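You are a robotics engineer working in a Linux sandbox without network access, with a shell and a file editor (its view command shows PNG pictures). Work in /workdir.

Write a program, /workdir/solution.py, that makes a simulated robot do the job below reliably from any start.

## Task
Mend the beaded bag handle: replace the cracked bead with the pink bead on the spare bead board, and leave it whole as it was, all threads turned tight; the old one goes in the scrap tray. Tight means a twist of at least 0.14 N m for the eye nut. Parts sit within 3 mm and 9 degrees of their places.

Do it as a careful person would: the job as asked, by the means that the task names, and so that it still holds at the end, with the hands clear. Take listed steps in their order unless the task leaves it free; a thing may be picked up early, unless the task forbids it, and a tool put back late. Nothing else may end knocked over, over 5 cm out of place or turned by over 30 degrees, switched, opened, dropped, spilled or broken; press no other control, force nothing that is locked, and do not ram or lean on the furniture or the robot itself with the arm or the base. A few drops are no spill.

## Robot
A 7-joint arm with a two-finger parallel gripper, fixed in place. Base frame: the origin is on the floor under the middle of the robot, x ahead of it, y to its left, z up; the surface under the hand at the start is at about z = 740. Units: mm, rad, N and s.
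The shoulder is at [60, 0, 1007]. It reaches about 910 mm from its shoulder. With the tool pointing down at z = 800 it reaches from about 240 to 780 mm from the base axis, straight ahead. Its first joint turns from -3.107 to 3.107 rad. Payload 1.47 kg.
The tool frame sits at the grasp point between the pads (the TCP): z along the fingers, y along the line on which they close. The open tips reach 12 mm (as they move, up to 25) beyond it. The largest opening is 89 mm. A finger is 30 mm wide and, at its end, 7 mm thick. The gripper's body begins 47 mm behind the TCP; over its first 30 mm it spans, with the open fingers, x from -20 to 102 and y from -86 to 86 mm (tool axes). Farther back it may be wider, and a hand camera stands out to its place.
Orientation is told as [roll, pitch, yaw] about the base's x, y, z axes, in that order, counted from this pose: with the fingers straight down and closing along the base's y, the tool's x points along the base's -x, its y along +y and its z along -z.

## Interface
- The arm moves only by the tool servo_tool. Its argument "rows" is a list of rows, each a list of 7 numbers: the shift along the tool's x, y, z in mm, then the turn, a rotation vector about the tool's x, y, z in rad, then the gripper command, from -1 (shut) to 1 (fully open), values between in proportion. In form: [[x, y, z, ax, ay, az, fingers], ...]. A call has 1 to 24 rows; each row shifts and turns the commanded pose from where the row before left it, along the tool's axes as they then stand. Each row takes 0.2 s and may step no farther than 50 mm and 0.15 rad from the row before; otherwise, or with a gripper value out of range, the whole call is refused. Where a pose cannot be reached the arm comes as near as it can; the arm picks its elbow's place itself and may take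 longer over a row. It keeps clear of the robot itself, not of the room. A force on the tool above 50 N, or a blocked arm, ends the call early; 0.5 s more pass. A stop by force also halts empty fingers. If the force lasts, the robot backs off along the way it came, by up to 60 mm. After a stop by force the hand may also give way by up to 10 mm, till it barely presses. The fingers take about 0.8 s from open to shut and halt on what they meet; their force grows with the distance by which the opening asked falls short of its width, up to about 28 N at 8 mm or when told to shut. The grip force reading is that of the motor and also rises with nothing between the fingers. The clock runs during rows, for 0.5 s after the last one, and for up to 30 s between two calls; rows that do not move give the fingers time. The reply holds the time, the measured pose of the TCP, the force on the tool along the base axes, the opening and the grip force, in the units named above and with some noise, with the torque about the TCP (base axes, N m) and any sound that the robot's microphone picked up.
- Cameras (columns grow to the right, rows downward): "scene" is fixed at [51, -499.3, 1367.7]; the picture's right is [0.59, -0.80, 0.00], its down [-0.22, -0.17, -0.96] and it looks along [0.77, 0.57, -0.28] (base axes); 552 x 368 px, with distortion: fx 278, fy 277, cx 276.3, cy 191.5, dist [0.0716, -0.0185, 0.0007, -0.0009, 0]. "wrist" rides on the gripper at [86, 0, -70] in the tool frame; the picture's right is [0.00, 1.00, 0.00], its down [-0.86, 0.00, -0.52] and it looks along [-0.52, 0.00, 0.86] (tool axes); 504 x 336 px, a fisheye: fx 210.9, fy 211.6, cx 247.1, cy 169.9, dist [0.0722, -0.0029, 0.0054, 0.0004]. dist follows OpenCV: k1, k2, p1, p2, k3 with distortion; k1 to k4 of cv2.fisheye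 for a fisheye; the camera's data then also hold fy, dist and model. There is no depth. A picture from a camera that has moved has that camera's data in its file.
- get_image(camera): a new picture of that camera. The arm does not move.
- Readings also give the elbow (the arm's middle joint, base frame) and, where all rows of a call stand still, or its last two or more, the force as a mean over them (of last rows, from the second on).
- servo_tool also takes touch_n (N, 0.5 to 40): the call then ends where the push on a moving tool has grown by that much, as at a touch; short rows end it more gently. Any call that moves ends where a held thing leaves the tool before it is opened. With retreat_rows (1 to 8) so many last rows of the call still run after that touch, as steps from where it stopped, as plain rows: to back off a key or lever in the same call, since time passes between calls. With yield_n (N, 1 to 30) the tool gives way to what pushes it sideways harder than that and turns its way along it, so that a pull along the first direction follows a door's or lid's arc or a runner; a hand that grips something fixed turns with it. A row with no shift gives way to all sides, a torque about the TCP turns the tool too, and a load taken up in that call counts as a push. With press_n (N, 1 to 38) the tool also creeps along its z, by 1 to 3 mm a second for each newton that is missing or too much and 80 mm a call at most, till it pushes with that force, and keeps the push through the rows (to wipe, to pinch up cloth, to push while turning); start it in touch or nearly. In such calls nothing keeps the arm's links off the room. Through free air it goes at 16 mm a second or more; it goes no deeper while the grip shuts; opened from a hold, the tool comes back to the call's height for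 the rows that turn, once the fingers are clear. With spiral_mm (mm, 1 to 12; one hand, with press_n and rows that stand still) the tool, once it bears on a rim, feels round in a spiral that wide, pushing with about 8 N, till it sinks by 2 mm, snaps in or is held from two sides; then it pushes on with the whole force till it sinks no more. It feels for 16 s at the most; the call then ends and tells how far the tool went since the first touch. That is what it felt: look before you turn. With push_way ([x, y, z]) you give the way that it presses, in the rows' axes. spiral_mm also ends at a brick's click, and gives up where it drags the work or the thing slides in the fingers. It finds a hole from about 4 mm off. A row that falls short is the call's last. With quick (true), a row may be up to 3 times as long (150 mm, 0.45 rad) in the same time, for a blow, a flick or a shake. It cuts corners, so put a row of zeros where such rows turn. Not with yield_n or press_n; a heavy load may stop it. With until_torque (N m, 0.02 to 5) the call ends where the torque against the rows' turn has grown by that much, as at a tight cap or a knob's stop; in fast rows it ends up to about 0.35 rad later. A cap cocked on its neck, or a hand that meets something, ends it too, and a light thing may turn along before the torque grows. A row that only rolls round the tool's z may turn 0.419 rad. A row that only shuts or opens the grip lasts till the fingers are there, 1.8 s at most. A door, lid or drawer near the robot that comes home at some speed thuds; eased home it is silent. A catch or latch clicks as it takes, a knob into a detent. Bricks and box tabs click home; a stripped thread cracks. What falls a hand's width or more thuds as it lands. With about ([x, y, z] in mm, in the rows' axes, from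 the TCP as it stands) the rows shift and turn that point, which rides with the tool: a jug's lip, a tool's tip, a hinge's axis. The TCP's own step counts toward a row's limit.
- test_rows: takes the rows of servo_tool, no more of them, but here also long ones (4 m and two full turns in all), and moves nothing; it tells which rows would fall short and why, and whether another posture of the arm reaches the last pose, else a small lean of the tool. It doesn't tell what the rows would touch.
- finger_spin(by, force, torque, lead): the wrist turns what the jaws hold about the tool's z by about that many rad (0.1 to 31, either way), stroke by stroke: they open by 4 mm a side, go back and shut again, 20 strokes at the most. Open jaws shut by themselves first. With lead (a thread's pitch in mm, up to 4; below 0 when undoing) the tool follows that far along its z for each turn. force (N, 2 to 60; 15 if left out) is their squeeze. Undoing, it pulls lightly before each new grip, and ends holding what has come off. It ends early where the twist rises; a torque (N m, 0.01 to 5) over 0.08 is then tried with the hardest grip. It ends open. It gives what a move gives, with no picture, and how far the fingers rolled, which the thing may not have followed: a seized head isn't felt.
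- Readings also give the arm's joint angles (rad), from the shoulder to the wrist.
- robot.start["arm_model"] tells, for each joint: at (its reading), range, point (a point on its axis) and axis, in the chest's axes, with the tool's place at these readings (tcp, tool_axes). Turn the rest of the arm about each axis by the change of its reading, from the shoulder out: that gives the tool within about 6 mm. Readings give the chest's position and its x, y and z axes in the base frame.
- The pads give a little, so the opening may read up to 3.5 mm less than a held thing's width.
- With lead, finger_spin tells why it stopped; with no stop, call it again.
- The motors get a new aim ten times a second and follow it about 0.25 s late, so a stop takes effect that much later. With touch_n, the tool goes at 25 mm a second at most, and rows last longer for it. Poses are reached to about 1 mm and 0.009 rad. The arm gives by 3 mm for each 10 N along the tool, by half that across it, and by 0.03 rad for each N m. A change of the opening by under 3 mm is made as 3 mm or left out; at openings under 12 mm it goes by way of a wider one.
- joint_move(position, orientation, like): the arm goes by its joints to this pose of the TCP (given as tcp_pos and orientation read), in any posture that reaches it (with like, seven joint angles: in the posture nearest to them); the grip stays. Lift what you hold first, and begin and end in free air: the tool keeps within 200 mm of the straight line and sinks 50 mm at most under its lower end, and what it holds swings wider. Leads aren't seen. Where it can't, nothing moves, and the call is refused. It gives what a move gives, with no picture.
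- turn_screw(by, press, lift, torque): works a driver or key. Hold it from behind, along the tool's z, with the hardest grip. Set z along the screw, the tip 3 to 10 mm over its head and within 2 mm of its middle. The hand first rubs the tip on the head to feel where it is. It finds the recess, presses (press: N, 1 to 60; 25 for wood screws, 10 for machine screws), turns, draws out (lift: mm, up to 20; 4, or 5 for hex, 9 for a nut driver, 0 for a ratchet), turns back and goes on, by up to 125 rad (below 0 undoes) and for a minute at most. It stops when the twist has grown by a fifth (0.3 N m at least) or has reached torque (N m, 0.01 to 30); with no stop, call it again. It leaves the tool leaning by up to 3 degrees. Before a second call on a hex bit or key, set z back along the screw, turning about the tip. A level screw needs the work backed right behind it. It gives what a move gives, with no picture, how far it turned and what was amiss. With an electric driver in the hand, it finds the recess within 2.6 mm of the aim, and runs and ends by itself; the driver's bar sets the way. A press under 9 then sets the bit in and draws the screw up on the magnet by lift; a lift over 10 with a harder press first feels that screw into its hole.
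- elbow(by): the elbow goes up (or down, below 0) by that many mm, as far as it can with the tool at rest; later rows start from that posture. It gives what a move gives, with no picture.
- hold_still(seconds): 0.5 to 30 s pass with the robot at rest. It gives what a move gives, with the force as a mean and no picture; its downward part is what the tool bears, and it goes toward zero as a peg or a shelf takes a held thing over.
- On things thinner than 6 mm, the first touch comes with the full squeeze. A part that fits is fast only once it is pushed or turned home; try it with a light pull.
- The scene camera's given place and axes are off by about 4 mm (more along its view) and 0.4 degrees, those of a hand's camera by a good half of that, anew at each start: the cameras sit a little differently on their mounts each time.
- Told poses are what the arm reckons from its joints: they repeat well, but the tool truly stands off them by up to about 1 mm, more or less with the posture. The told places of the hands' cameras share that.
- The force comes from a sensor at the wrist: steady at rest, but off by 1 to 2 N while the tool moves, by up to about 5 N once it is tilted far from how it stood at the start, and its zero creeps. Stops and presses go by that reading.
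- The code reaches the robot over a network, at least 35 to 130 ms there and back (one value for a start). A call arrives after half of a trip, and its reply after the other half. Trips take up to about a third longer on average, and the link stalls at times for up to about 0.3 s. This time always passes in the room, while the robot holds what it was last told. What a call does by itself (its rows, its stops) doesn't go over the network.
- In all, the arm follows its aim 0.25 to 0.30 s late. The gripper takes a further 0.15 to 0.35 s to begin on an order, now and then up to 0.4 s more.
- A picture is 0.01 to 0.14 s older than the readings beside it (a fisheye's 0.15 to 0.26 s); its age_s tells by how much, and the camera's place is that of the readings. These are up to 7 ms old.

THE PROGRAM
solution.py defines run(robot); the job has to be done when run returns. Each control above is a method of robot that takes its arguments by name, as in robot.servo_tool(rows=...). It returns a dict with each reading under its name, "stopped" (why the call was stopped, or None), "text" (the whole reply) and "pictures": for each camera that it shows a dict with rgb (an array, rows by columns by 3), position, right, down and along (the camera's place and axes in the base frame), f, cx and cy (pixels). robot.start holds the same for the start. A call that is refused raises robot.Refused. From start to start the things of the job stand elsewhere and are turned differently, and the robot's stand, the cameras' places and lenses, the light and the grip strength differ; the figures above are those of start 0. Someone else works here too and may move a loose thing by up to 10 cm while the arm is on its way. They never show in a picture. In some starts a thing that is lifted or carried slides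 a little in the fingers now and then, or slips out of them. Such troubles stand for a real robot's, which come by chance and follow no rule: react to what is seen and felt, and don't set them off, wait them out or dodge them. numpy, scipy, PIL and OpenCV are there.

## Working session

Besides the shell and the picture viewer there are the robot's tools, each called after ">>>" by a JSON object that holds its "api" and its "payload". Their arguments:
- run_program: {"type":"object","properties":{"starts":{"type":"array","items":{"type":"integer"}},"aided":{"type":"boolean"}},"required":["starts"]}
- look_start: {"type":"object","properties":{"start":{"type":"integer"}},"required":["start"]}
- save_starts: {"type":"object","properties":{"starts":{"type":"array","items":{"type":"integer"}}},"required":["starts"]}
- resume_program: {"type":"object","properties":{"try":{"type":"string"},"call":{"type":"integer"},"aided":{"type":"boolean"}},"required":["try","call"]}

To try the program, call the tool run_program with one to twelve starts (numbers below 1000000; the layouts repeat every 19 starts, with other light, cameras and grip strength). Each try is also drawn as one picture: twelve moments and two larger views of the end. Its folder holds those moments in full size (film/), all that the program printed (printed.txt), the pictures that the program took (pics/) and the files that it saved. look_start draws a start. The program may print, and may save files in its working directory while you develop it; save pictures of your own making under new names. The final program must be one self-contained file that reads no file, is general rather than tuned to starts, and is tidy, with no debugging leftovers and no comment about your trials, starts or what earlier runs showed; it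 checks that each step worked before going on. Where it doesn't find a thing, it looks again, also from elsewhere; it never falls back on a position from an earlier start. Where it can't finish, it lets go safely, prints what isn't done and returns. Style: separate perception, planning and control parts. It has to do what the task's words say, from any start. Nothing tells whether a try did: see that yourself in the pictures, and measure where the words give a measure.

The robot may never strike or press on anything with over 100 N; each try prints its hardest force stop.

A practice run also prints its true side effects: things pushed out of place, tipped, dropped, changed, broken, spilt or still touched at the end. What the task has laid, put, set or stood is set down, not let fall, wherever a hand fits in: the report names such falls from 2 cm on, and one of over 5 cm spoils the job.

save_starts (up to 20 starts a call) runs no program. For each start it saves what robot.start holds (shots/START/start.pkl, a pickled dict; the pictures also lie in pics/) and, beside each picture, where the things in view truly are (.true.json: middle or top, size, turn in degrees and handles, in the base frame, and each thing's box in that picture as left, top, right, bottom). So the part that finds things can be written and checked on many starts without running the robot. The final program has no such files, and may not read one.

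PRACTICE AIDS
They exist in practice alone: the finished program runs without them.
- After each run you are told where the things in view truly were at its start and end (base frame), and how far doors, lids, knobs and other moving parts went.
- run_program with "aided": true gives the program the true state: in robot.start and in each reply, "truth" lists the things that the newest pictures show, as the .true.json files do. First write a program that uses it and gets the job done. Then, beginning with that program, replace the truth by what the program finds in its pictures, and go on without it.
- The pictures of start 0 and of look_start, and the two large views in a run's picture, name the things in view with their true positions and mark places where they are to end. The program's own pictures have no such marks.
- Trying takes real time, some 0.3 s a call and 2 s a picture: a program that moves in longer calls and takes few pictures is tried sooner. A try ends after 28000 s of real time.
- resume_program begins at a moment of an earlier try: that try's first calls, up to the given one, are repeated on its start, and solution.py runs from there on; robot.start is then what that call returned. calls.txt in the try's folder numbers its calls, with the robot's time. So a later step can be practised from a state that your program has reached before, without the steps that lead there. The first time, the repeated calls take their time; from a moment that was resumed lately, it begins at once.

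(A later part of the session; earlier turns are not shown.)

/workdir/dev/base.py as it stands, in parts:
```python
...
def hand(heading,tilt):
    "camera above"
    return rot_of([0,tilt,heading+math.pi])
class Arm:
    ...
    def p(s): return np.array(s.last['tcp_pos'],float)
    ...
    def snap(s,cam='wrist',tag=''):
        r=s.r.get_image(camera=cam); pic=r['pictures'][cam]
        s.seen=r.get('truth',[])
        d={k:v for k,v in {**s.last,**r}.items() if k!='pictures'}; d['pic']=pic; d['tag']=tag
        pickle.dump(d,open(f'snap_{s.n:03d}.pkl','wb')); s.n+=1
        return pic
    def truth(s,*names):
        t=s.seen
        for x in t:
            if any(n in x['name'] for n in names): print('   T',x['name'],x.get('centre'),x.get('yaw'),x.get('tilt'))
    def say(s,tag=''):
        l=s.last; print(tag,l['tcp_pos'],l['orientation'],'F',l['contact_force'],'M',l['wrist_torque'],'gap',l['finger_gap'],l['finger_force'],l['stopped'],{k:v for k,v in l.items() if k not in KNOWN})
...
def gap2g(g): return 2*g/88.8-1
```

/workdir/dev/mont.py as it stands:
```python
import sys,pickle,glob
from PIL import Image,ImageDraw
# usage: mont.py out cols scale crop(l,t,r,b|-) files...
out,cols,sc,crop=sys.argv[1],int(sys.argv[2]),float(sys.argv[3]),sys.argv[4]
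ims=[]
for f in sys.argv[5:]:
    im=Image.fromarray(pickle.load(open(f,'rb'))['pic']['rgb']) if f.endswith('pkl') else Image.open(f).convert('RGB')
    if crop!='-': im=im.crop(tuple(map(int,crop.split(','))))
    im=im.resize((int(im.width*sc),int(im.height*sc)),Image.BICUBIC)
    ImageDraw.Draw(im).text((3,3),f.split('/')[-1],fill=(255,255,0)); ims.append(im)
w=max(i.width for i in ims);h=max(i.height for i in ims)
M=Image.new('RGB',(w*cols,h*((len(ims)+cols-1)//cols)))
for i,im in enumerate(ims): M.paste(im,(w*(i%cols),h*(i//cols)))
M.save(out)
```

>>> {"api": "resume_program", "payload": {"try": "005_start0", "call": 21, "aided": true}}

```text
start 0: the program ran to its end; ended at 150 s after 84 calls; force stops 0; side effects: handle nut is still touched; picture: runs/007_start0/film.png
truly, at the start (base frame, mm): teal bead middle [650.0, 250.0, 789.0], turned -90.0 degrees; pink bead middle [742.0, 227.0, 752.0], turned 34.0 degrees; cream bead middle [650.0, 250.0, 848.0], turned -90.0 degrees; pink bead middle [650.0, 250.0, 885.0], turned -90.0 degrees; teal bead middle [650.0, 250.0, 907.0], turned -90.0 degrees; eye nut middle [650.0, 250.0, 935.0], turned -90.0 degrees; cracked bead middle [650.0, 250.0, 811.0], turned -90.0 degrees; scrap tray top [758.0, 93.0, 744.0], turned -176.0 degrees; red bead middle [660.0, 80.0, 764.0], turned -90.0 degrees; blue bead middle [660.0, -40.0, 762.0], turned -90.0 degrees
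truly, at the end (base frame, mm): teal bead middle [650.0, 250.0, 789.0], turned -89.0 degrees; pink bead middle [742.0, 227.0, 752.0], turned 34.0 degrees; cream bead middle [650.0, 250.0, 848.0], turned -89.0 degrees; pink bead middle [650.0, 250.0, 885.0], turned -89.0 degrees; teal bead middle [650.0, 250.0, 907.0], turned -89.0 degrees; eye nut middle [651.0, 249.0, 968.0], turned 40.0 degrees; cracked bead middle [650.0, 250.0, 811.0], turned -89.0 degrees; scrap tray top [758.0, 93.0, 744.0], turned -176.0 degrees; handle rod middle [650.0, 250.0, 839.0], turned -89.0 degrees; red bead middle [660.0, 80.0, 764.0], turned -90.0 degrees; scrap tray middle [758.0, 93.0, 752.0], turned -176.0 degrees; spare bead board middle [660.0, 20.0, 751.0], turned -90.0 degrees; bead tray middle [690.0, 490.0, 746.0], turned -90.0 degrees; leaflet middle [967.0, 307.0, 873.0], turned -92.0 degrees; blue bead middle [660.0, -40.0, 762.0], turned -90.0 degrees
49.8, 250.4, 947.3] [0.0, 0.0, -0.778] [-1.1, -0.1, 2.7] 0.01 21.4 None  
pull [649.7, 250.3, 947.3] [0.0, 0.0, -0.78] [-0.4, 0.2, -1.9] 0.0 21.4 None  [-0.42, 0.14, -1.3]
   T teal bead [650.0, 250.0, 789.0] -89.0 0
   T teal bead [650.0, 250.0, 907.0] -88.0 0
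   T eye nut [650.0, 250.0, 938.0] -157.0 0
grip [650.4, 250.7, 947.5] [0.002, 0.0, 1.508] [-0.7, 0.1, 0.2] -0.01 22.1 None  [-0.72, -0.06, 0.13]
turned [650.0, 250.2, 948.3] [0.002, 0.002, -0.768] [-0.6, 0.0, 2.3] 0.0 22.1 None  
pull [649.9, 250.1, 948.4] [0.001, 0.002, -0.77] [-0.5, 0.0, -2.1] -0.01 22.1 None  [-0.32, 0.14, -1.45]
   T teal bead [650.0, 250.0, 789.0] -89.0 0
   T teal bead [650.0, 250.0, 907.0] -88.0 0
   T eye nut [650.0, 250.0, 939.0] 72.0 0
grip [650.0, 250.4, 948.0] [-0.003, 0.007, 1.503] [-0.6, -0.1, 0.2] 0.0 21.1 None  [-0.43, -0.07, -0.05]
turned [650.3, 249.6, 949.0] [0.0, 0.0, -0.771] [-0.4, 0.6, 0.0] -0.02 21.1 None  
pull [650.2, 250.0, 949.7] [0.0, -0.002, -0.773] [-0.6, 0.6, -2.6] -0.02 21.1 None  [-0.35, 0.45, -2.67]
   T teal bead [650.0, 250.0, 790.0] -89.0 0
   T teal bead [650.0, 250.0, 907.0] -88.0 0
   T eye nut [650.0, 250.0, 941.0] -59.0 0
grip [650.2, 249.4, 949.2] [-0.003, -0.001, 1.508] [-0.5, -0.1, 0.0] 0.0 22.1 None  [-0.65, -0.09, -0.15]
turned [650.6, 249.6, 949.7] [0.002, 0.0, -0.77] [0.1, 0.7, 1.8] -0.02 22.1 None  
pull [650.3, 249.4, 949.7] [-0.001, 0.0, -0.773] [-0.2, 0.5, -1.8] -0.01 22.1 None  [-0.14, 0.53, -1.36]
   T teal bead [650.0, 250.0, 789.0] -89.0 1
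   T teal bead [651.0, 249.0, 907.0] -89.0 1
   T eye nut [651.0, 249.0, 940.0] 171.0 1
grip [650.5, 250.3, 949.3] [0.002, -0.002, 1.51] [-0.5, -0.1, -0.1] 0.0 22.1 None  [-0.5, 0.01, -0.04]
turned [650.3, 250.0, 949.6] [0.002, 0.002, -0.768] [-0.5, 0.0, 0.1] 0.0 22.1 None  
pull [650.3, 249.7, 951.4] [0.004, 0.002, -0.771] [-0.6, -0.1, -0.8] 0.0 22.1 None  [-0.51, 0.02, -0.64]
   T teal bead [650.0, 250.0, 789.0] -89.0 0
   T teal bead [650.0, 250.0, 907.0] -89.0 0
   T eye nut [650.0, 249.0, 943.0] 40.0 0
go [650.3 249.7 961.4] err [-0.3 -0.3 -1. ] [-0.002  0.002  0.001] F [-0.1, -0.6, -1.2] gap 22.1 q [-0.016, 0.716, 0.677, 1.18, -0.429, 1.382, -1.756] t 148.9
   T eye nut [650.0, 249.0, 952.0] 40.0 0
   T handle rod [650.0, 250.0, 839.0] -89.0 0
go [650.  249.4 975.4] err [0.4 0.1 0.9] [ 0.001 -0.001 -0.   ] F [-0.4, -0.3, -0.6] gap 22.1 q [-0.002, 0.714, 0.675, 1.133, -0.424, 1.426, -1.765] t 149.9
   T eye nut [651.0, 249.0, 968.0] 40.0 0
   T handle rod [650.0, 250.0, 839.0] -89.0 0
```

```bash
cd /workdir; tail -2 runs/007_start0/calls.txt; cat > dev/e5.py <<'E'
A=math.radians(47.5)
def tcp_for(xy,zc,h):
    return np.array([xy[0]-6.5*math.cos(h),xy[1]-6.5*math.sin(h),zc+27.8])
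def run(robot):
    a=Arm(robot); a.grip=-1
    rod=np.array([650.,250.,0]); ph=math.atan2(250,650)
    def brief(tag):
        l=a.last; print(tag,l['tcp_pos'],l['orientation'],l['contact_force'],l['finger_gap'],l['stopped'],l.get('heard',''),l.get('mean force',''))
    def mv(p,R=None,n=2,**k):
        R=a.R if R is None else R
        for j in range(n):
            rows=a.rows(p,R,**k)
            for i in range(0,len(rows),24): a.last=robot.servo_tool(rows=rows[i:i+24])
            if a.last['stopped']: print('STOP',a.last['stopped'])
    def fin(g):
        a.grip=g; a.last=robot.servo_tool(rows=[[0,0,0,0,0,0,g]])
    def down(d,t=3):
        a.last=robot.servo_tool(rows=a.rows(a.p-Z*d,a.R,step=1.5),touch_n=t); brief('touch')
    R=hand(0.6,0)
    mv(np.array([645,405,990.]),R,1); mv(np.array([645,405,778.]),R); a.snap(); down(15); fin(gap2g(36)); mv(np.array([645,405,1000.]),R,1); a.snap(); a.truth('nut')
    h=ph-0.9; R=hand(h,A)
    parts=[('teal',22,897,4),('pink',27,873,4),('spacer',18,864,2),('cream',32,832,4),('spacer',18,823,2),('cracked',27,799,4)]
    for i,(n,d,zb,up) in enumerate(parts):
        fin(gap2g(d+12))
        mv(tcp_for(rod,950,h),R); a.snap(tag='above '+n)
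        mv(tcp_for(rod,zb+up,h),R,step=20); a.snap(tag='at '+n)
        fin(-1); brief('grip '+n); a.snap(tag='grip '+n)
        mv(tcp_for(rod,935+up,h),R,1,step=10); brief('lift'); a.snap(tag='lift '+n); a.truth('rod')
        xy=[[730,560],[730,510],[730,460],[665,560],[665,510],[665,460]][i]; h2=math.atan2(xy[1],xy[0])-0.7; R2=hand(h2,A)
        mv(tcp_for(xy,950,h2),R2,1); mv(tcp_for(xy,750+up,h2),R2); print(a.last['joint angles']); down(15); a.snap(tag='set '+n); fin(gap2g(d+12)); a.snap(tag='open '+n)
        mv(tcp_for(xy,800,h2),R2,1); a.snap(tag='left '+n)
        for t in a.seen:
            if 'centre' in t and np.hypot(t['centre'][0]-xy[0],t['centre'][1]-xy[1])<15: print('  T',t['name'],t['centre'],t['tilt'])
        mv(tcp_for(xy,950,h2),R2,1)
    mv(tcp_for(rod,950,h),R); a.snap(); print(a.last['joint angles'])
    mv(tcp_for(rod-[25,0,0],935,h),R); a.snap()
    mv(tcp_for(rod-[25,0,0],880,h),R); a.snap()
E
cat dev/base.py dev/kin_.py dev/e5.py > solution.py
```

```text
104 149.9 s servo_tool
105 149.9 s get_image
```

>>> {"api": "resume_program", "payload": {"try": "007_start0", "call": 104, "aided": true}}

```text
start 0: the program ran to its end; ended at 298 s after 143 calls; force stops 0; side effects: none; picture: runs/008_start0/film.png
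truly, at the start (base frame, mm): teal bead middle [650.0, 250.0, 789.0], turned -90.0 degrees; pink bead middle [742.0, 227.0, 752.0], turned 34.0 degrees; cream bead middle [650.0, 250.0, 848.0], turned -90.0 degrees; pink bead middle [650.0, 250.0, 885.0], turned -90.0 degrees; teal bead middle [650.0, 250.0, 907.0], turned -90.0 degrees; eye nut middle [650.0, 250.0, 935.0], turned -90.0 degrees; cracked bead middle [650.0, 250.0, 811.0], turned -90.0 degrees; scrap tray top [758.0, 93.0, 744.0], turned -176.0 degrees; red bead middle [660.0, 80.0, 764.0], turned -90.0 degrees; blue bead middle [660.0, -40.0, 762.0], turned -90.0 degrees
truly, at the end (base frame, mm): teal bead middle [650.0, 250.0, 789.0], turned -89.0 degrees; pink bead middle [742.0, 227.0, 752.0], turned 34.0 degrees; spacer bead middle [665.0, 510.0, 748.0], turned -62.0 degrees; cream bead middle [666.0, 559.0, 760.0], turned -59.0 degrees; spacer bead middle [731.0, 461.0, 748.0], turned -66.0 degrees; pink bead middle [727.0, 507.0, 756.0], turned -64.0 degrees; teal bead middle [718.0, 546.0, 754.0], turned 1.0 degrees; eye nut middle [645.0, 405.0, 762.0], turned -64.0 degrees; cracked bead middle [665.0, 459.0, 756.0], turned -65.0 degrees; scrap tray top [758.0, 93.0, 744.0], turned -176.0 degrees; handle rod middle [650.0, 250.0, 839.0], turned -89.0 degrees; red bead middle [660.0, 80.0, 764.0], turned -90.0 degrees; scrap tray middle [758.0, 93.0, 752.0], turned -176.0 degrees; spare bead board middle [660.0, 20.0, 751.0], turned -90.0 degrees; bead tray middle [690.0, 490.0, 746.0], turned -90.0 degrees; blue bead middle [660.0, -40.0, 762.0], turned -90.0 degrees
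[720.8, 507.4, 776.0] [0.002, 0.831, 3.056] [-0.5, -0.6, 0.7] 26.7 stopped in row 7: the force on the tool changed by as much as was asked; the commanded pose now lies on the row's line, as far along as the tool got  
  T pink bead [727.0, 507.0, 756.0] 0
grip spacer [644.2, 253.8, 893.9] [-0.007, 0.827, 2.602] [0.1, -0.3, -0.1] 18.2 None  [-0.09, -0.42, -0.23]
lift [644.7, 253.6, 965.3] [0.004, 0.824, 2.609] [-0.1, -0.2, -0.4] 18.2 None  
   T handle rod [650.0, 250.0, 839.0] -89.0 0
[0.951, 1.265, -0.501, 0.948, -0.431, 0.538, 1.367]
touch [723.6, 462.0, 773.8] [0.002, 0.829, 3.007] [-0.5, -0.2, 0.6] 18.2 stopped in row 8: the force on the tool changed by as much as was asked; the commanded pose now lies on the row's line, as far along as the tool got  
  T spacer bead [731.0, 461.0, 748.0] 0
grip cream [644.3, 253.5, 864.1] [-0.005, 0.831, 2.604] [-0.1, -0.2, 0.4] 31.7 None  [-0.34, -0.33, 0.17]
lift [644.8, 254.2, 967.0] [0.003, 0.828, 2.613] [-0.3, -0.3, -0.4] 31.7 None  
   T handle rod [650.0, 250.0, 839.0] -89.0 0
[1.037, 1.332, -0.44, 0.789, -0.464, 0.62, 1.358]
touch [659.4, 559.4, 776.2] [-0.002, 0.832, 3.14] [-0.5, -0.3, 0.9] 31.7 stopped in row 6: the force on the tool changed by as much as was asked; the commanded pose now lies on the row's line, as far along as the tool got  
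  T cream bead [666.0, 559.0, 760.0] 0
grip spacer [644.4, 253.2, 852.8] [-0.002, 0.827, 2.613] [-0.5, -0.4, 0.0] 18.2 None  [-0.39, -0.34, -0.13]
lift [644.9, 253.4, 964.9] [-0.003, 0.826, 2.606] [-0.1, -0.3, -0.2] 18.2 None  
   T handle rod [650.0, 250.0, 839.0] -89.0 0
[1.079, 1.157, -0.476, 1.134, -0.571, 0.482, 1.484]
touch [658.9, 510.2, 773.8] [0.0, 0.831, 3.096] [-0.5, -0.2, 0.9] 18.2 stopped in row 8: the force on the tool changed by as much as was asked; the commanded pose now lies on the row's line, as far along as the tool got  
  T spacer bead [665.0, 510.0, 748.0] 0
grip cracked [644.3, 253.2, 830.9] [-0.003, 0.824, 2.606] [-0.3, -0.5, -0.1] 26.7 None  [-0.3, -0.43, 0.08]
lift [643.9, 253.4, 966.3] [0.002, 0.831, 2.611] [-0.3, -0.3, 0.0] 26.7 None  
   T handle rod [650.0, 250.0, 839.0] -89.0 0
[1.093, 1.047, -0.51, 1.349, -0.665, 0.405, 1.59]
touch [658.8, 460.4, 775.8] [-0.002, 0.829, 3.045] [-0.1, -0.1, 0.8] 26.7 stopped in row 7: the force on the tool changed by as much as was asked; the commanded pose now lies on the row's line, as far along as the tool got  
  T cracked bead [665.0, 459.0, 756.0] 0
[1.154, 0.421, -0.648, 1.782, -0.745, 0.768, 1.62]
```

```bash
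cd /workdir; R=runs/008_start0; ls $R/*.pkl | wc -l; python3 dev/mont.py /tmp/m.png 6 2.1 180,120,320,300 $R/snap_0{09,10,11,12,13,15,16,17,18,19,20,22,23,24,25,26,27,29}.pkl;  python3 dev/mont.py /tmp/m2.png 3 2.4 130,70,380,300 $R/snap_0{00,01,43,44,45,46}.pkl
```

```text
47
```

View /tmp/m.png

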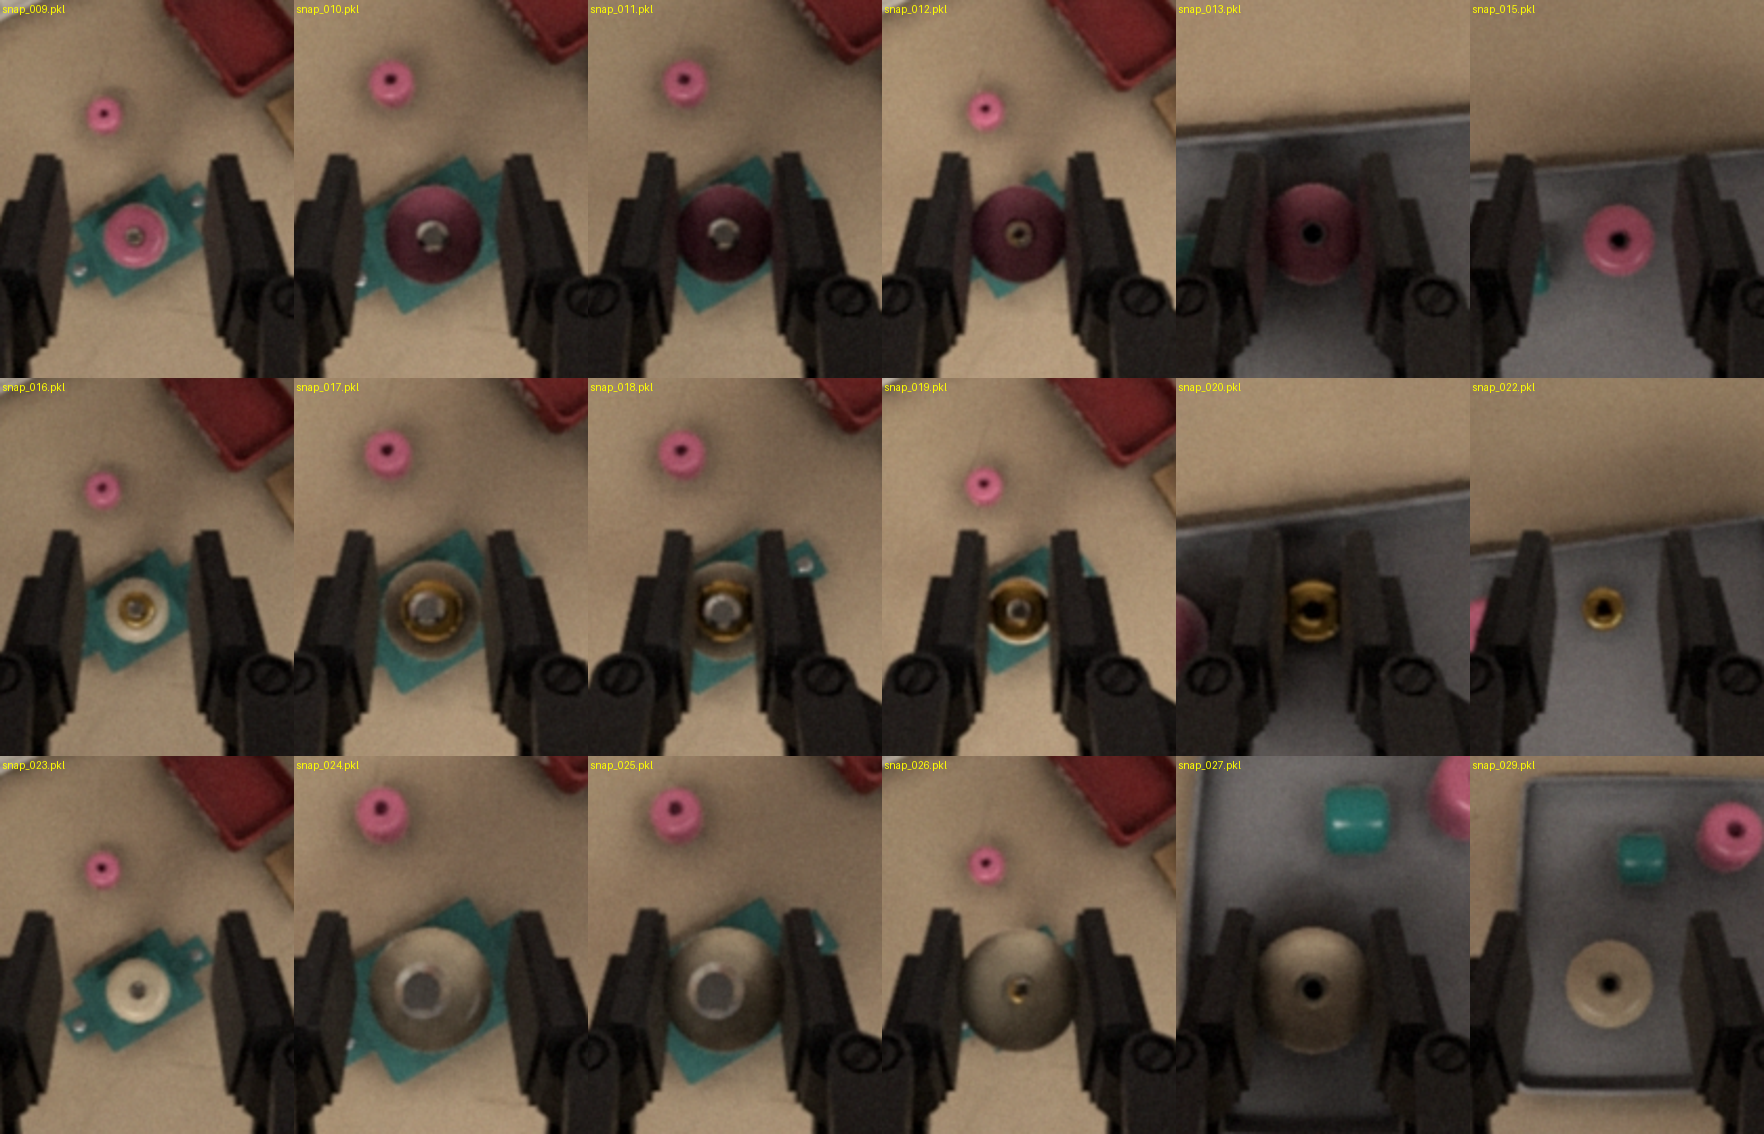

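View /tmp/m2.png

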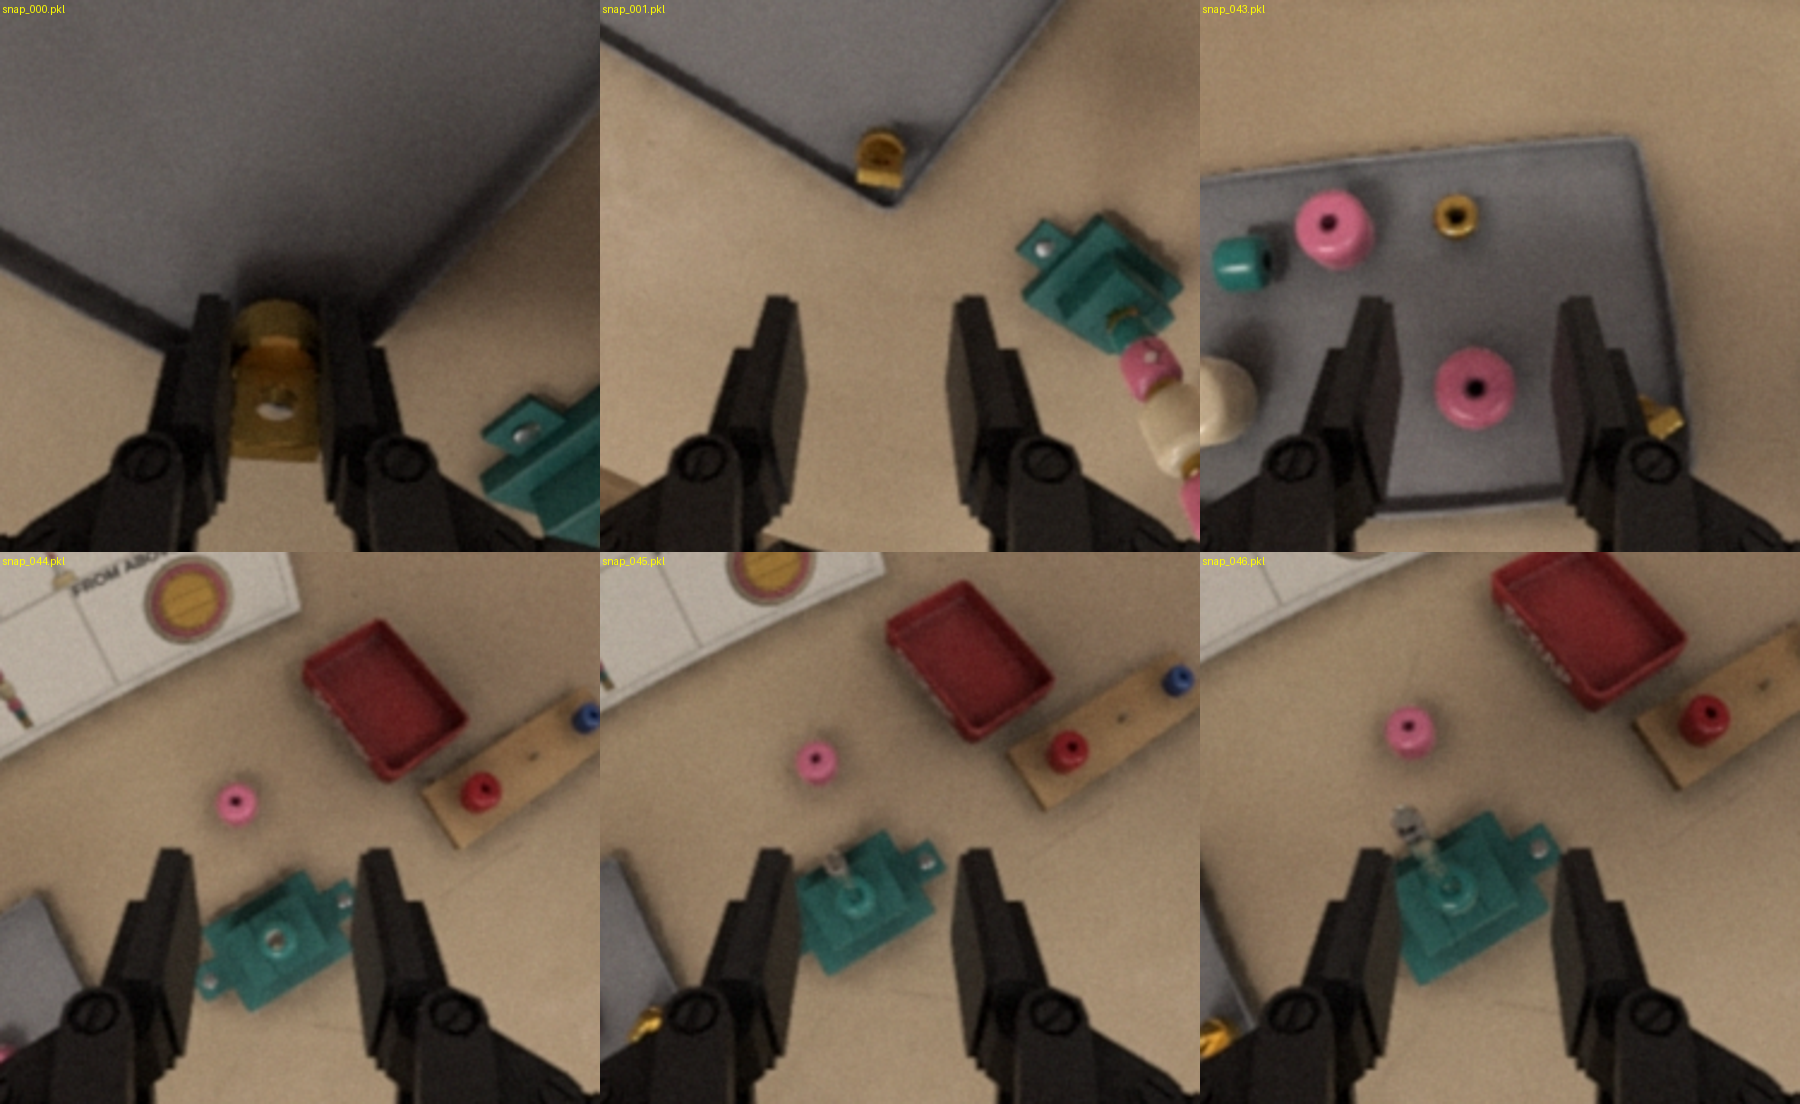

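```bash
cd /workdir; tail -1 runs/008_start0/calls.txt; python3 - <<'E'
s=open('dev/e5.py').read()
head=s[:s.index("    R=hand(0.6,0)")].replace("a.grip=-1","a.grip=gap2g(39)")
open('dev/e_head.py','w').write(head)
open('dev/e6.py','w').write(head+'''
    h=ph-0.9; R=hand(h,A)
    xy=[665,459]; h2=math.atan2(xy[1],xy[0])-0.7; R2=hand(h2,A)
    mv(tcp_for(rod-[25,0,0],950,h),R,1); mv(tcp_for(xy,950,h2),R2,1); mv(tcp_for(xy,748,h2),R2); fin(-1); mv(tcp_for(xy,950,h2),R2,1)
    for off in ([0,0],[1,0],[0,1.5],[-1.5,0],[0,-2],[2.5,0],[-3,0]):
        P=tcp_for(rod+[*off,0],935,h); E=[]
        for j in range(4):
            mv(P,R,1); E.append(np.round(a.p-P,1).tolist())
        a.last=robot.hold_still(seconds=0.5); E.append(np.round(a.p-P,1).tolist())
        print(off,E); a.snap(tag=str(off))
        a.last=robot.servo_tool(rows=a.rows(a.p-Z*14,a.R,step=1.0),touch_n=3); l=a.last; print('    ->',np.round(a.p-P,1),l['contact_force'],bool(l['stopped']))
        a.snap()
        if l['stopped']:
            w=list(map(float,a.R.T@-Z))
            a.last=robot.servo_tool(rows=[[0,0,0,0,0,0,-1]]*3,press_n=4,spiral_mm=4,push_way=w); a.say('spiral'); print(np.round(a.p-P,1),a.last['time']-l['time']); a.snap()
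        mv(np.r_[a.p[:2],P[2]+5],R,1,step=10)
''')
E
cat dev/base.py dev/kin_.py dev/e6.py > solution.py
```

```text
247 298.2 s get_image
```

>>> {"api": "resume_program", "payload": {"try": "008_start0", "call": 246, "aided": true}}

```text
start 0: the program ran to its end; ended at 412 s after 75 calls; force stops 0; side effects: handle cracked is still touched; picture: runs/009_start0/film.png
truly, at the start (base frame, mm): teal bead middle [650.0, 250.0, 789.0], turned -90.0 degrees; pink bead middle [742.0, 227.0, 752.0], turned 34.0 degrees; cream bead middle [650.0, 250.0, 848.0], turned -90.0 degrees; pink bead middle [650.0, 250.0, 885.0], turned -90.0 degrees; teal bead middle [650.0, 250.0, 907.0], turned -90.0 degrees; eye nut middle [650.0, 250.0, 935.0], turned -90.0 degrees; cracked bead middle [650.0, 250.0, 811.0], turned -90.0 degrees; scrap tray top [758.0, 93.0, 744.0], turned -176.0 degrees; red bead middle [660.0, 80.0, 764.0], turned -90.0 degrees; blue bead middle [660.0, -40.0, 762.0], turned -90.0 degrees
truly, at the end (base frame, mm): teal bead middle [650.0, 250.0, 789.0], turned -90.0 degrees; pink bead middle [742.0, 227.0, 752.0], turned 34.0 degrees; spacer bead middle [664.0, 511.0, 748.0], turned -62.0 degrees; cream bead middle [665.0, 561.0, 760.0], turned -59.0 degrees; spacer bead middle [730.0, 462.0, 748.0], turned -66.0 degrees; pink bead middle [724.0, 509.0, 756.0], turned -63.0 degrees; teal bead middle [730.0, 552.0, 754.0], turned -19.0 degrees; eye nut middle [645.0, 405.0, 762.0], turned -64.0 degrees; cracked bead middle [646.0, 252.0, 946.0], turned -89.0 degrees; scrap tray top [758.0, 93.0, 744.0], turned -176.0 degrees; handle rod middle [650.0, 250.0, 839.0], turned -90.0 degrees; red bead middle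 [660.0, 80.0, 764.0], turned -90.0 degrees; scrap tray middle [758.0, 93.0, 752.0], turned -176.0 degrees; spare bead board middle [660.0, 20.0, 751.0], turned -90.0 degrees; bead tray middle [690.0, 490.0, 746.0], turned -90.0 degrees; leaflet middle [967.0, 307.0, 873.0], turned -92.0 degrees
[0, 0] [[-1.7, 1.2, 0.3], [0.8, -0.2, -0.2], [0.4, -0.0, 0.2], [0.3, -0.5, -0.3], [0.4, -0.3, -0.4]]
    -> [  0.4  -0.5 -14.1] [-0.3, -0.5, -0.2] False
[1, 0] [[0.4, 0.2, 1.1], [-0.3, -0.1, -0.8], [-0.4, -0.1, -0.1], [0.9, -0.3, -0.3], [0.8, -0.3, -0.1]]
    -> [  1.2  -0.5 -13.8] [-0.2, -0.7, -0.1] False
[0, 1.5] [[0.6, -0.3, 0.4], [-0.1, 0.4, -0.5], [-0.1, 0.1, 0.7], [0.2, -0.1, -0.1], [-0.1, -0.2, -0.3]]
    -> [  0.7  -0.9 -14.5] [-0.4, -0.7, -0.2] False
[-1.5, 0] [[0.1, 0.4, -0.7], [0.3, 0.9, 0.5], [0.1, -1.0, 0.2], [-0.4, -0.4, -0.5], [-0.3, 0.4, -0.6]]
    -> [ 0.4  0.2 -4.6] [-0.3, -0.4, 0.4] True
spiral [648.1, 253.0, 891.1] [0.002, 0.827, 2.609] F [-0.5, -0.3, -0.1] M [0.04, -0.02, 0.06] gap 26.7 27.3 None {'mean force': [-0.37, -0.48, 1.94], 'the tool went since the first touch': [4.6, -0.7, -67.4]}
[  5.2  -0.3 -71.7] 16.0
[0, -2] [[0.8, 0.8, 0.3], [-0.0, -1.0, -0.1], [0.1, 0.8, 0.3], [-0.7, -0.3, -1.5], [-0.6, -0.1, -1.1]]
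    -> [ 0.3 -0.7 -4.7] [-0.4, -0.5, 0.9] True
spiral [647.6, 248.7, 891.7] [-0.002, 0.828, 2.609] F [-0.6, 0.7, 0.2] M [0.12, 0.02, 0.08] gap 26.7 27.4 None {'mean force': [-0.33, -0.11, 2.09], 'the tool went since the first touch': [2.7, -2.4, -66.4]}
[  3.2  -2.6 -71.1] 15.400000000000034
[2.5, 0] [[0.4, 0.3, -0.2], [-0.3, -0.3, 0.2], [-0.3, -0.3, 0.0], [0.6, 0.4, -0.6], [0.6, 0.3, -0.3]]
    -> [  1.4   0.1 -14.2] [-0.5, -1.0, -0.2] False
[-3, 0] [[0.6, -0.2, -0.6], [-0.1, 0.1, 0.0], [-0.1, -0.2, -0.2], [0.6, 0.5, 1.2], [0.6, 0.3, 0.9]]
    -> [ 0.5  0.4 -4.5] [0.0, -0.8, 0.8] True
spiral [642.2, 254.5, 958.2] [0.0, 0.834, 2.597] F [-0.3, -0.8, 4.0] M [0.04, -0.05, 0.07] gap 26.7 28.1 None {'mean force': [-0.39, -0.65, 3.96], 'the tool went since the first touch': [0.5, 0.6, 0.0]}
[ 0.8  1.2 -4.6] 17.19999999999999
```

```bash
cd /workdir; R=runs/009_start0; ls $R/*.pkl | wc -l; python3 dev/mont.py /tmp/m.png 6 4.5 215,200,281,262 $R/snap_0*.pkl; python3 - <<'E'
import pickle,glob,sys
sys.path.insert(0,'dev')
from cam import *
for f in sorted(glob.glob('runs/009_start0/snap_*.pkl')):
    d=pickle.load(open(f,'rb')); print(f[-7:-4],d['tag'],d['tcp_pos'],d['pic']['position'],[(t['name'][:4],t['centre'],t['tilt']) for t in d['truth'] if t['name'] in('handle rod','cracked bead')])
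E
```

```text
17
000 [0, 0] [644.8, 253.0, 962.4] [ 648.5  249.8 1072.9] [('crac', [649.0, 250.0, 943.0], 0), ('hand', [650.0, 250.0, 839.0], 0)]
001  [644.8, 252.8, 948.7] [ 648.7  249.4 1059.3] [('crac', [649.0, 250.0, 929.0], 0), ('hand', [650.0, 250.0, 839.0], 0)]
002 [1, 0] [646.2, 253.0, 962.7] [ 650.   249.8 1073.1] [('crac', [651.0, 250.0, 943.0], 0), ('hand', [650.0, 250.0, 839.0], 0)]
003  [646.6, 252.8, 949.0] [ 650.1  249.5 1059.5] [('crac', [651.0, 250.0, 930.0], 0), ('hand', [651.0, 250.0, 839.0], 0)]
004 [0, 1.5] [644.3, 254.6, 962.5] [ 648.2  251.7 1073.1] [('crac', [649.0, 252.0, 943.0], 0), ('hand', [650.0, 250.0, 839.0], 0)]
005  [645.1, 253.9, 948.3] [ 649.1  250.6 1059.1] [('crac', [650.0, 251.0, 929.0], 0), ('hand', [650.0, 250.0, 839.0], 0)]
006 [-1.5, 0] [642.6, 253.7, 962.2] [ 647.1  250.4 1072.8] [('crac', [647.0, 251.0, 943.0], 1)]
007  [643.3, 253.5, 958.2] [ 648.   250.3 1068.8] [('crac', [648.0, 251.0, 939.0], 1)]
008  [648.1, 253.0, 891.1] [ 652.8  249.7 1001.3] [('crac', [653.0, 250.0, 871.0], 1), ('hand', [652.0, 250.0, 839.0], 1)]
009 [0, -2] [643.8, 251.2, 961.7] [ 648.4  247.8 1072.2] [('crac', [648.0, 248.0, 942.0], 1), ('hand', [650.0, 250.0, 839.0], 0)]
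010  [644.7, 250.6, 958.1] [ 649.2  247.4 1068.8] [('crac', [649.0, 248.0, 939.0], 1), ('hand', [650.0, 250.0, 839.0], 0)]
011  [647.6, 248.7, 891.7] [ 652.3  245.2 1002.2] [('crac', [652.0, 246.0, 872.0], 1), ('hand', [652.0, 247.0, 840.0], 3)]
012 [2.5, 0] [647.5, 253.6, 962.5] [ 652.1  250.2 1073.1] [('crac', [652.0, 251.0, 943.0], 1), ('hand', [650.0, 250.0, 839.0], 0)]
013  [648.3, 253.4, 948.6] [ 653.1  249.8 1058.8] [('crac', [653.0, 250.0, 929.0], 1), ('hand', [651.0, 250.0, 839.0], 1)]
014 [-3, 0] [642.0, 253.6, 963.7] [ 646.1  250.9 1074.1] [('crac', [647.0, 251.0, 944.0], 1)]
015  [641.9, 253.7, 958.3] [ 646.2  251.1 1068.8] [('crac', [647.0, 251.0, 939.0], 1)]
016  [642.2, 254.5, 958.2] [ 646.3  251.5 1068.7] [('crac', [647.0, 251.0, 939.0], 1)]
```

View /tmp/m.png

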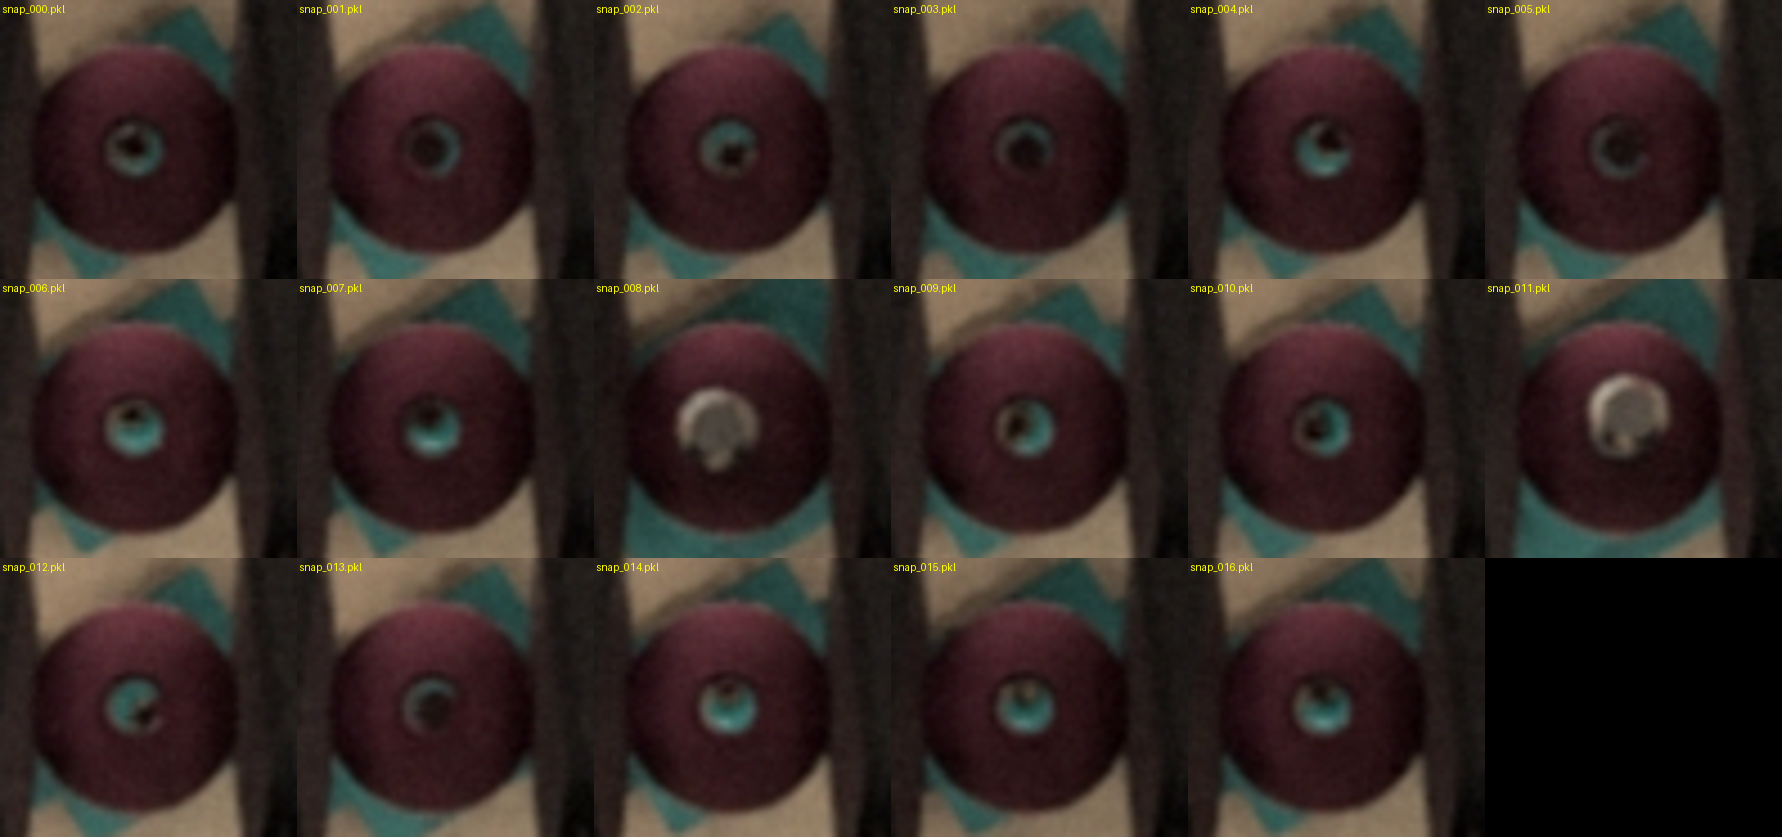

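```bash
cd /workdir; python3 - <<'E'
head=open('dev/e_head.py').read().replace("a.grip=gap2g(39)","a.grip=-1")
open('dev/e7.py','w').write(head+'''
    def brief(tag):
        l=a.last; print(tag,l['tcp_pos'],l['orientation'][2],l['contact_force'],l['wrist_torque'],l['finger_gap'],(l['stopped'] or '')[:50],l.get('heard',''))
    R=hand(ph+2.0,0)
    mv(rod+Z*960,R); down(20,2); a.snap(); a.truth('nut')
    z=a.p[2]
    for i in range(14):
        a.last=robot.servo_tool(rows=[[0,0,0.2/2/math.pi,0,0,0.2,-1]]*20,until_torque=0.08); brief('turned'); z-=4/2/math.pi
        if a.last['stopped']: break
        if i<2:
            a.last=robot.servo_tool(rows=[[0,0,-1,0,0,0,-1]]*3+[[0,0,0,0,0,0,-1]]*2); brief('pull')
            a.last=robot.servo_tool(rows=[[0,0,1,0,0,0,-1]]*3)
        fin(gap2g(32)); a.last=robot.servo_tool(rows=[[0,0,0,0,0,-0.4,a.grip]]*10); mv(rod+Z*z,R,1); fin(-1)
    a.snap(); a.truth('nut','rod')
    for i in range(22):
        a.last=robot.servo_tool(rows=[[0,0,0,0,0,0.02,-1]]*2+[[0,0,0,0,0,0,-1]]*2); l=a.last
        print(l['orientation'][2],l['wrist_torque'][2],l.get('heard',''),end='; ')
    a.snap(); a.truth('nut','rod')
    fin(gap2g(32)); brief('open'); a.snap(); a.truth('nut','rod')
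''')
E
cat dev/base.py dev/kin_.py dev/e7.py > solution.py
```

```text
(no output)
```

>>> {"api": "resume_program", "payload": {"try": "007_start0", "call": 104, "aided": true}}

```text
start 0: the program ran to its end; ended at 297 s after 80 calls; force stops 0; side effects: none; picture: runs/010_start0/film.png
truly, at the start (base frame, mm): teal bead middle [650.0, 250.0, 789.0], turned -90.0 degrees; pink bead middle [742.0, 227.0, 752.0], turned 34.0 degrees; cream bead middle [650.0, 250.0, 848.0], turned -90.0 degrees; pink bead middle [650.0, 250.0, 885.0], turned -90.0 degrees; teal bead middle [650.0, 250.0, 907.0], turned -90.0 degrees; eye nut middle [650.0, 250.0, 935.0], turned -90.0 degrees; cracked bead middle [650.0, 250.0, 811.0], turned -90.0 degrees; scrap tray top [758.0, 93.0, 744.0], turned -176.0 degrees; red bead middle [660.0, 80.0, 764.0], turned -90.0 degrees; blue bead middle [660.0, -40.0, 762.0], turned -90.0 degrees
truly, at the end (base frame, mm): teal bead middle [650.0, 250.0, 789.0], turned -91.0 degrees; pink bead middle [742.0, 227.0, 752.0], turned 34.0 degrees; cream bead middle [650.0, 250.0, 848.0], turned -92.0 degrees; pink bead middle [650.0, 250.0, 885.0], turned -92.0 degrees; teal bead middle [650.0, 250.0, 907.0], turned -93.0 degrees; eye nut middle [650.0, 250.0, 935.0], turned 7.0 degrees; cracked bead middle [650.0, 250.0, 811.0], turned -91.0 degrees; scrap tray top [758.0, 93.0, 744.0], turned -176.0 degrees; red bead middle [660.0, 80.0, 764.0], turned -90.0 degrees; scrap tray middle [758.0, 93.0, 752.0], turned -176.0 degrees; spare bead board middle [660.0, 20.0, 751.0], turned -90.0 degrees; bead tray middle [690.0, 490.0, 746.0], turned -90.0 degrees; leaflet middle [967.0, 307.0, 873.0],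 turned -92.0 degrees; blue bead middle [660.0, -40.0, 762.0], turned -90.0 degrees
touch [649.6, 250.7, 949.5] -0.771 [-0.4, 0.0, 0.5] [0.01, -0.06, 0.01] 22.1 stopped in row 10: the force on the tool changed b 
   T eye nut [650.0, 250.0, 941.0] 40.0 0
turned [649.9, 250.5, 949.0] 1.513 [-0.3, -0.1, -2.7] [0.0, -0.05, 0.02] 22.1  
pull [650.1, 250.4, 951.3] 1.516 [-0.3, 0.0, -2.6] [0.0, -0.06, 0.0] 22.1  
turned [650.0, 250.3, 949.1] 1.503 [-0.5, -0.3, 0.1] [0.03, -0.07, 0.02] 22.1  
pull [650.1, 250.2, 951.5] 1.504 [-0.3, -0.2, -2.2] [0.02, -0.07, 0.01] 22.1  
turned [649.9, 249.8, 947.7] 1.499 [-0.6, -0.3, 0.3] [0.04, -0.08, 0.0] 21.1  
turned [650.4, 249.4, 947.7] 1.504 [-1.1, -0.4, 0.1] [0.09, 0.0, 0.03] 22.1  
turned [650.0, 250.4, 946.4] 1.508 [-0.7, -0.5, -0.1] [0.01, -0.09, 0.01] 21.4  
turned [649.7, 249.1, 946.1] 1.504 [-0.5, -0.3, 0.0] [0.08, -0.04, 0.01] 21.4  
turned [649.6, 250.4, 945.1] 1.508 [-0.6, -0.5, -0.1] [0.06, -0.09, 0.0] 22.1  
turned [650.3, 249.8, 944.9] 1.505 [-0.8, -0.4, 0.2] [0.04, -0.11, 0.01] 21.1  
turned [650.0, 249.9, 945.2] 1.51 [-0.5, -0.3, 0.3] [0.03, -0.07, 0.0] 22.1  
turned [650.0, 250.2, 944.2] -2.557 [-0.5, 0.1, 0.3] [0.05, -0.03, -0.04] 21.1 stopped in row 11: the torque grew by the amount a 
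   T eye nut [650.0, 250.0, 935.0] 47.0 0
-2.588 0.01 ; -2.627 0.05 ; -2.672 0.06 ; -2.709 0.06 ; -2.749 0.08 ; -2.793 0.08 ; -2.825 0.07 ; -2.873 0.08 ; -2.91 0.1 ; -2.953 0.1 ; -2.992 0.11 ; -3.026 0.13 ; -3.068 0.14 ; -3.11 0.14 ; 3.138 0.15 ; 3.095 0.19 ; 3.06 0.19 ; 3.018 0.21 ; 2.974 0.23 ; 2.935 0.25 ; 2.895 0.24 ; 2.857 0.2 ;    T eye nut [650.0, 251.0, 935.0] 6.0 0
open [649.9, 250.8, 943.7] 2.848 [-0.5, -0.2, 0.3] [0.01, -0.06, 0.01] 32.0  
   T eye nut [650.0, 250.0, 935.0] 7.0 0
```

```bash
cd /workdir; python3 - <<'E'
head=open('dev/e_head.py').read().replace("a.grip=gap2g(39)","a.grip=gap2g(34)")
open('dev/e8.py','w').write(head+'''
    def roll(t,g,step=0.2,lead=0,**k):
        n=math.ceil(abs(t)/step); a.last=robot.servo_tool(rows=[[0,0,lead*t/n/2/math.pi,0,0,t/n,g]]*n,**k)
    def still(): 
        a.last=robot.hold_still(seconds=0.5); return a.last.get('mean force',a.last['contact_force'])[2]
    def yaw():
        a.snap(); return [(t['centre'],t['yaw']) for t in a.seen if t['name']=='eye nut']
    O=gap2g(34); h0=-math.pi/2; z=961.
    for cyc,seat in enumerate((0,0.5,-0.5)):
        out=[]
        for i in range(16):
            mv(rod+Z*z,hand(h0,0)); f0=still(); fin(-1); g=a.last['finger_gap']
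            if i==0:
                T=[]
                for j in range(8): roll(-0.1,-1,0.05); T.append(a.last['wrist_torque'][2])
                print('loosen',T,g); roll(-math.pi+0.8,-1,lead=1)
            else: roll(-math.pi,-1,lead=1)
            z+=0.5
            if i>=10:
                a.last=robot.servo_tool(rows=[[0,0,-1,0,0,0,-1]]*4); f=still()-f0; out.append((i,round(f,2)))
                if f>-1.3: break
                a.last=robot.servo_tool(rows=[[0,0,1,0,0,0,-1]]*4)
            fin(O); roll(math.pi,O,0.4)
        print(out)
        mv(a.p+Z*10,None,1); mv(rod+Z*(z+10),hand(h0+math.pi+seat,0)); down(16,2+2*cyc); z=a.p[2]; print('seat',yaw())
        tot=0
        for i in range(16):
            t=math.pi+(seat if i==0 else 0)
            roll(t,-1,lead=1,until_torque=0.08); z-=t/2/math.pi
            if a.last['stopped']: break
            fin(O); roll(-math.pi,O,0.4); mv(rod+Z*z,hand(h0+math.pi,0),1); fin(-1)
        print('snug',i,a.last['orientation'][2],a.last['wrist_torque'][2],yaw())
        T=[]
        for j in range(40):
            a.last=robot.servo_tool(rows=[[0,0,0,0,0,0.04,-1]]*2+[[0,0,0,0,0,0,-1]]*2); l=a.last
            T.append((round(math.degrees(l['orientation'][2]))%180,l['wrist_torque'][2],*([l['heard']] if 'heard' in l else [])))
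            if l['wrist_torque'][2]>(0.21 if cyc<2 else 0.7) or 'heard' in l or (cyc==2 and j>24): break
        print(T); fin(O); print('tight',yaw())
        y=[t['yaw'] for t in a.seen if t['name']=='eye nut'][0]
        h0=(math.radians(y)+2.2)%math.pi-2.2; z=961.
''')
E
cat dev/base.py dev/kin_.py dev/e8.py > solution.py
```

```text
(no output)
```

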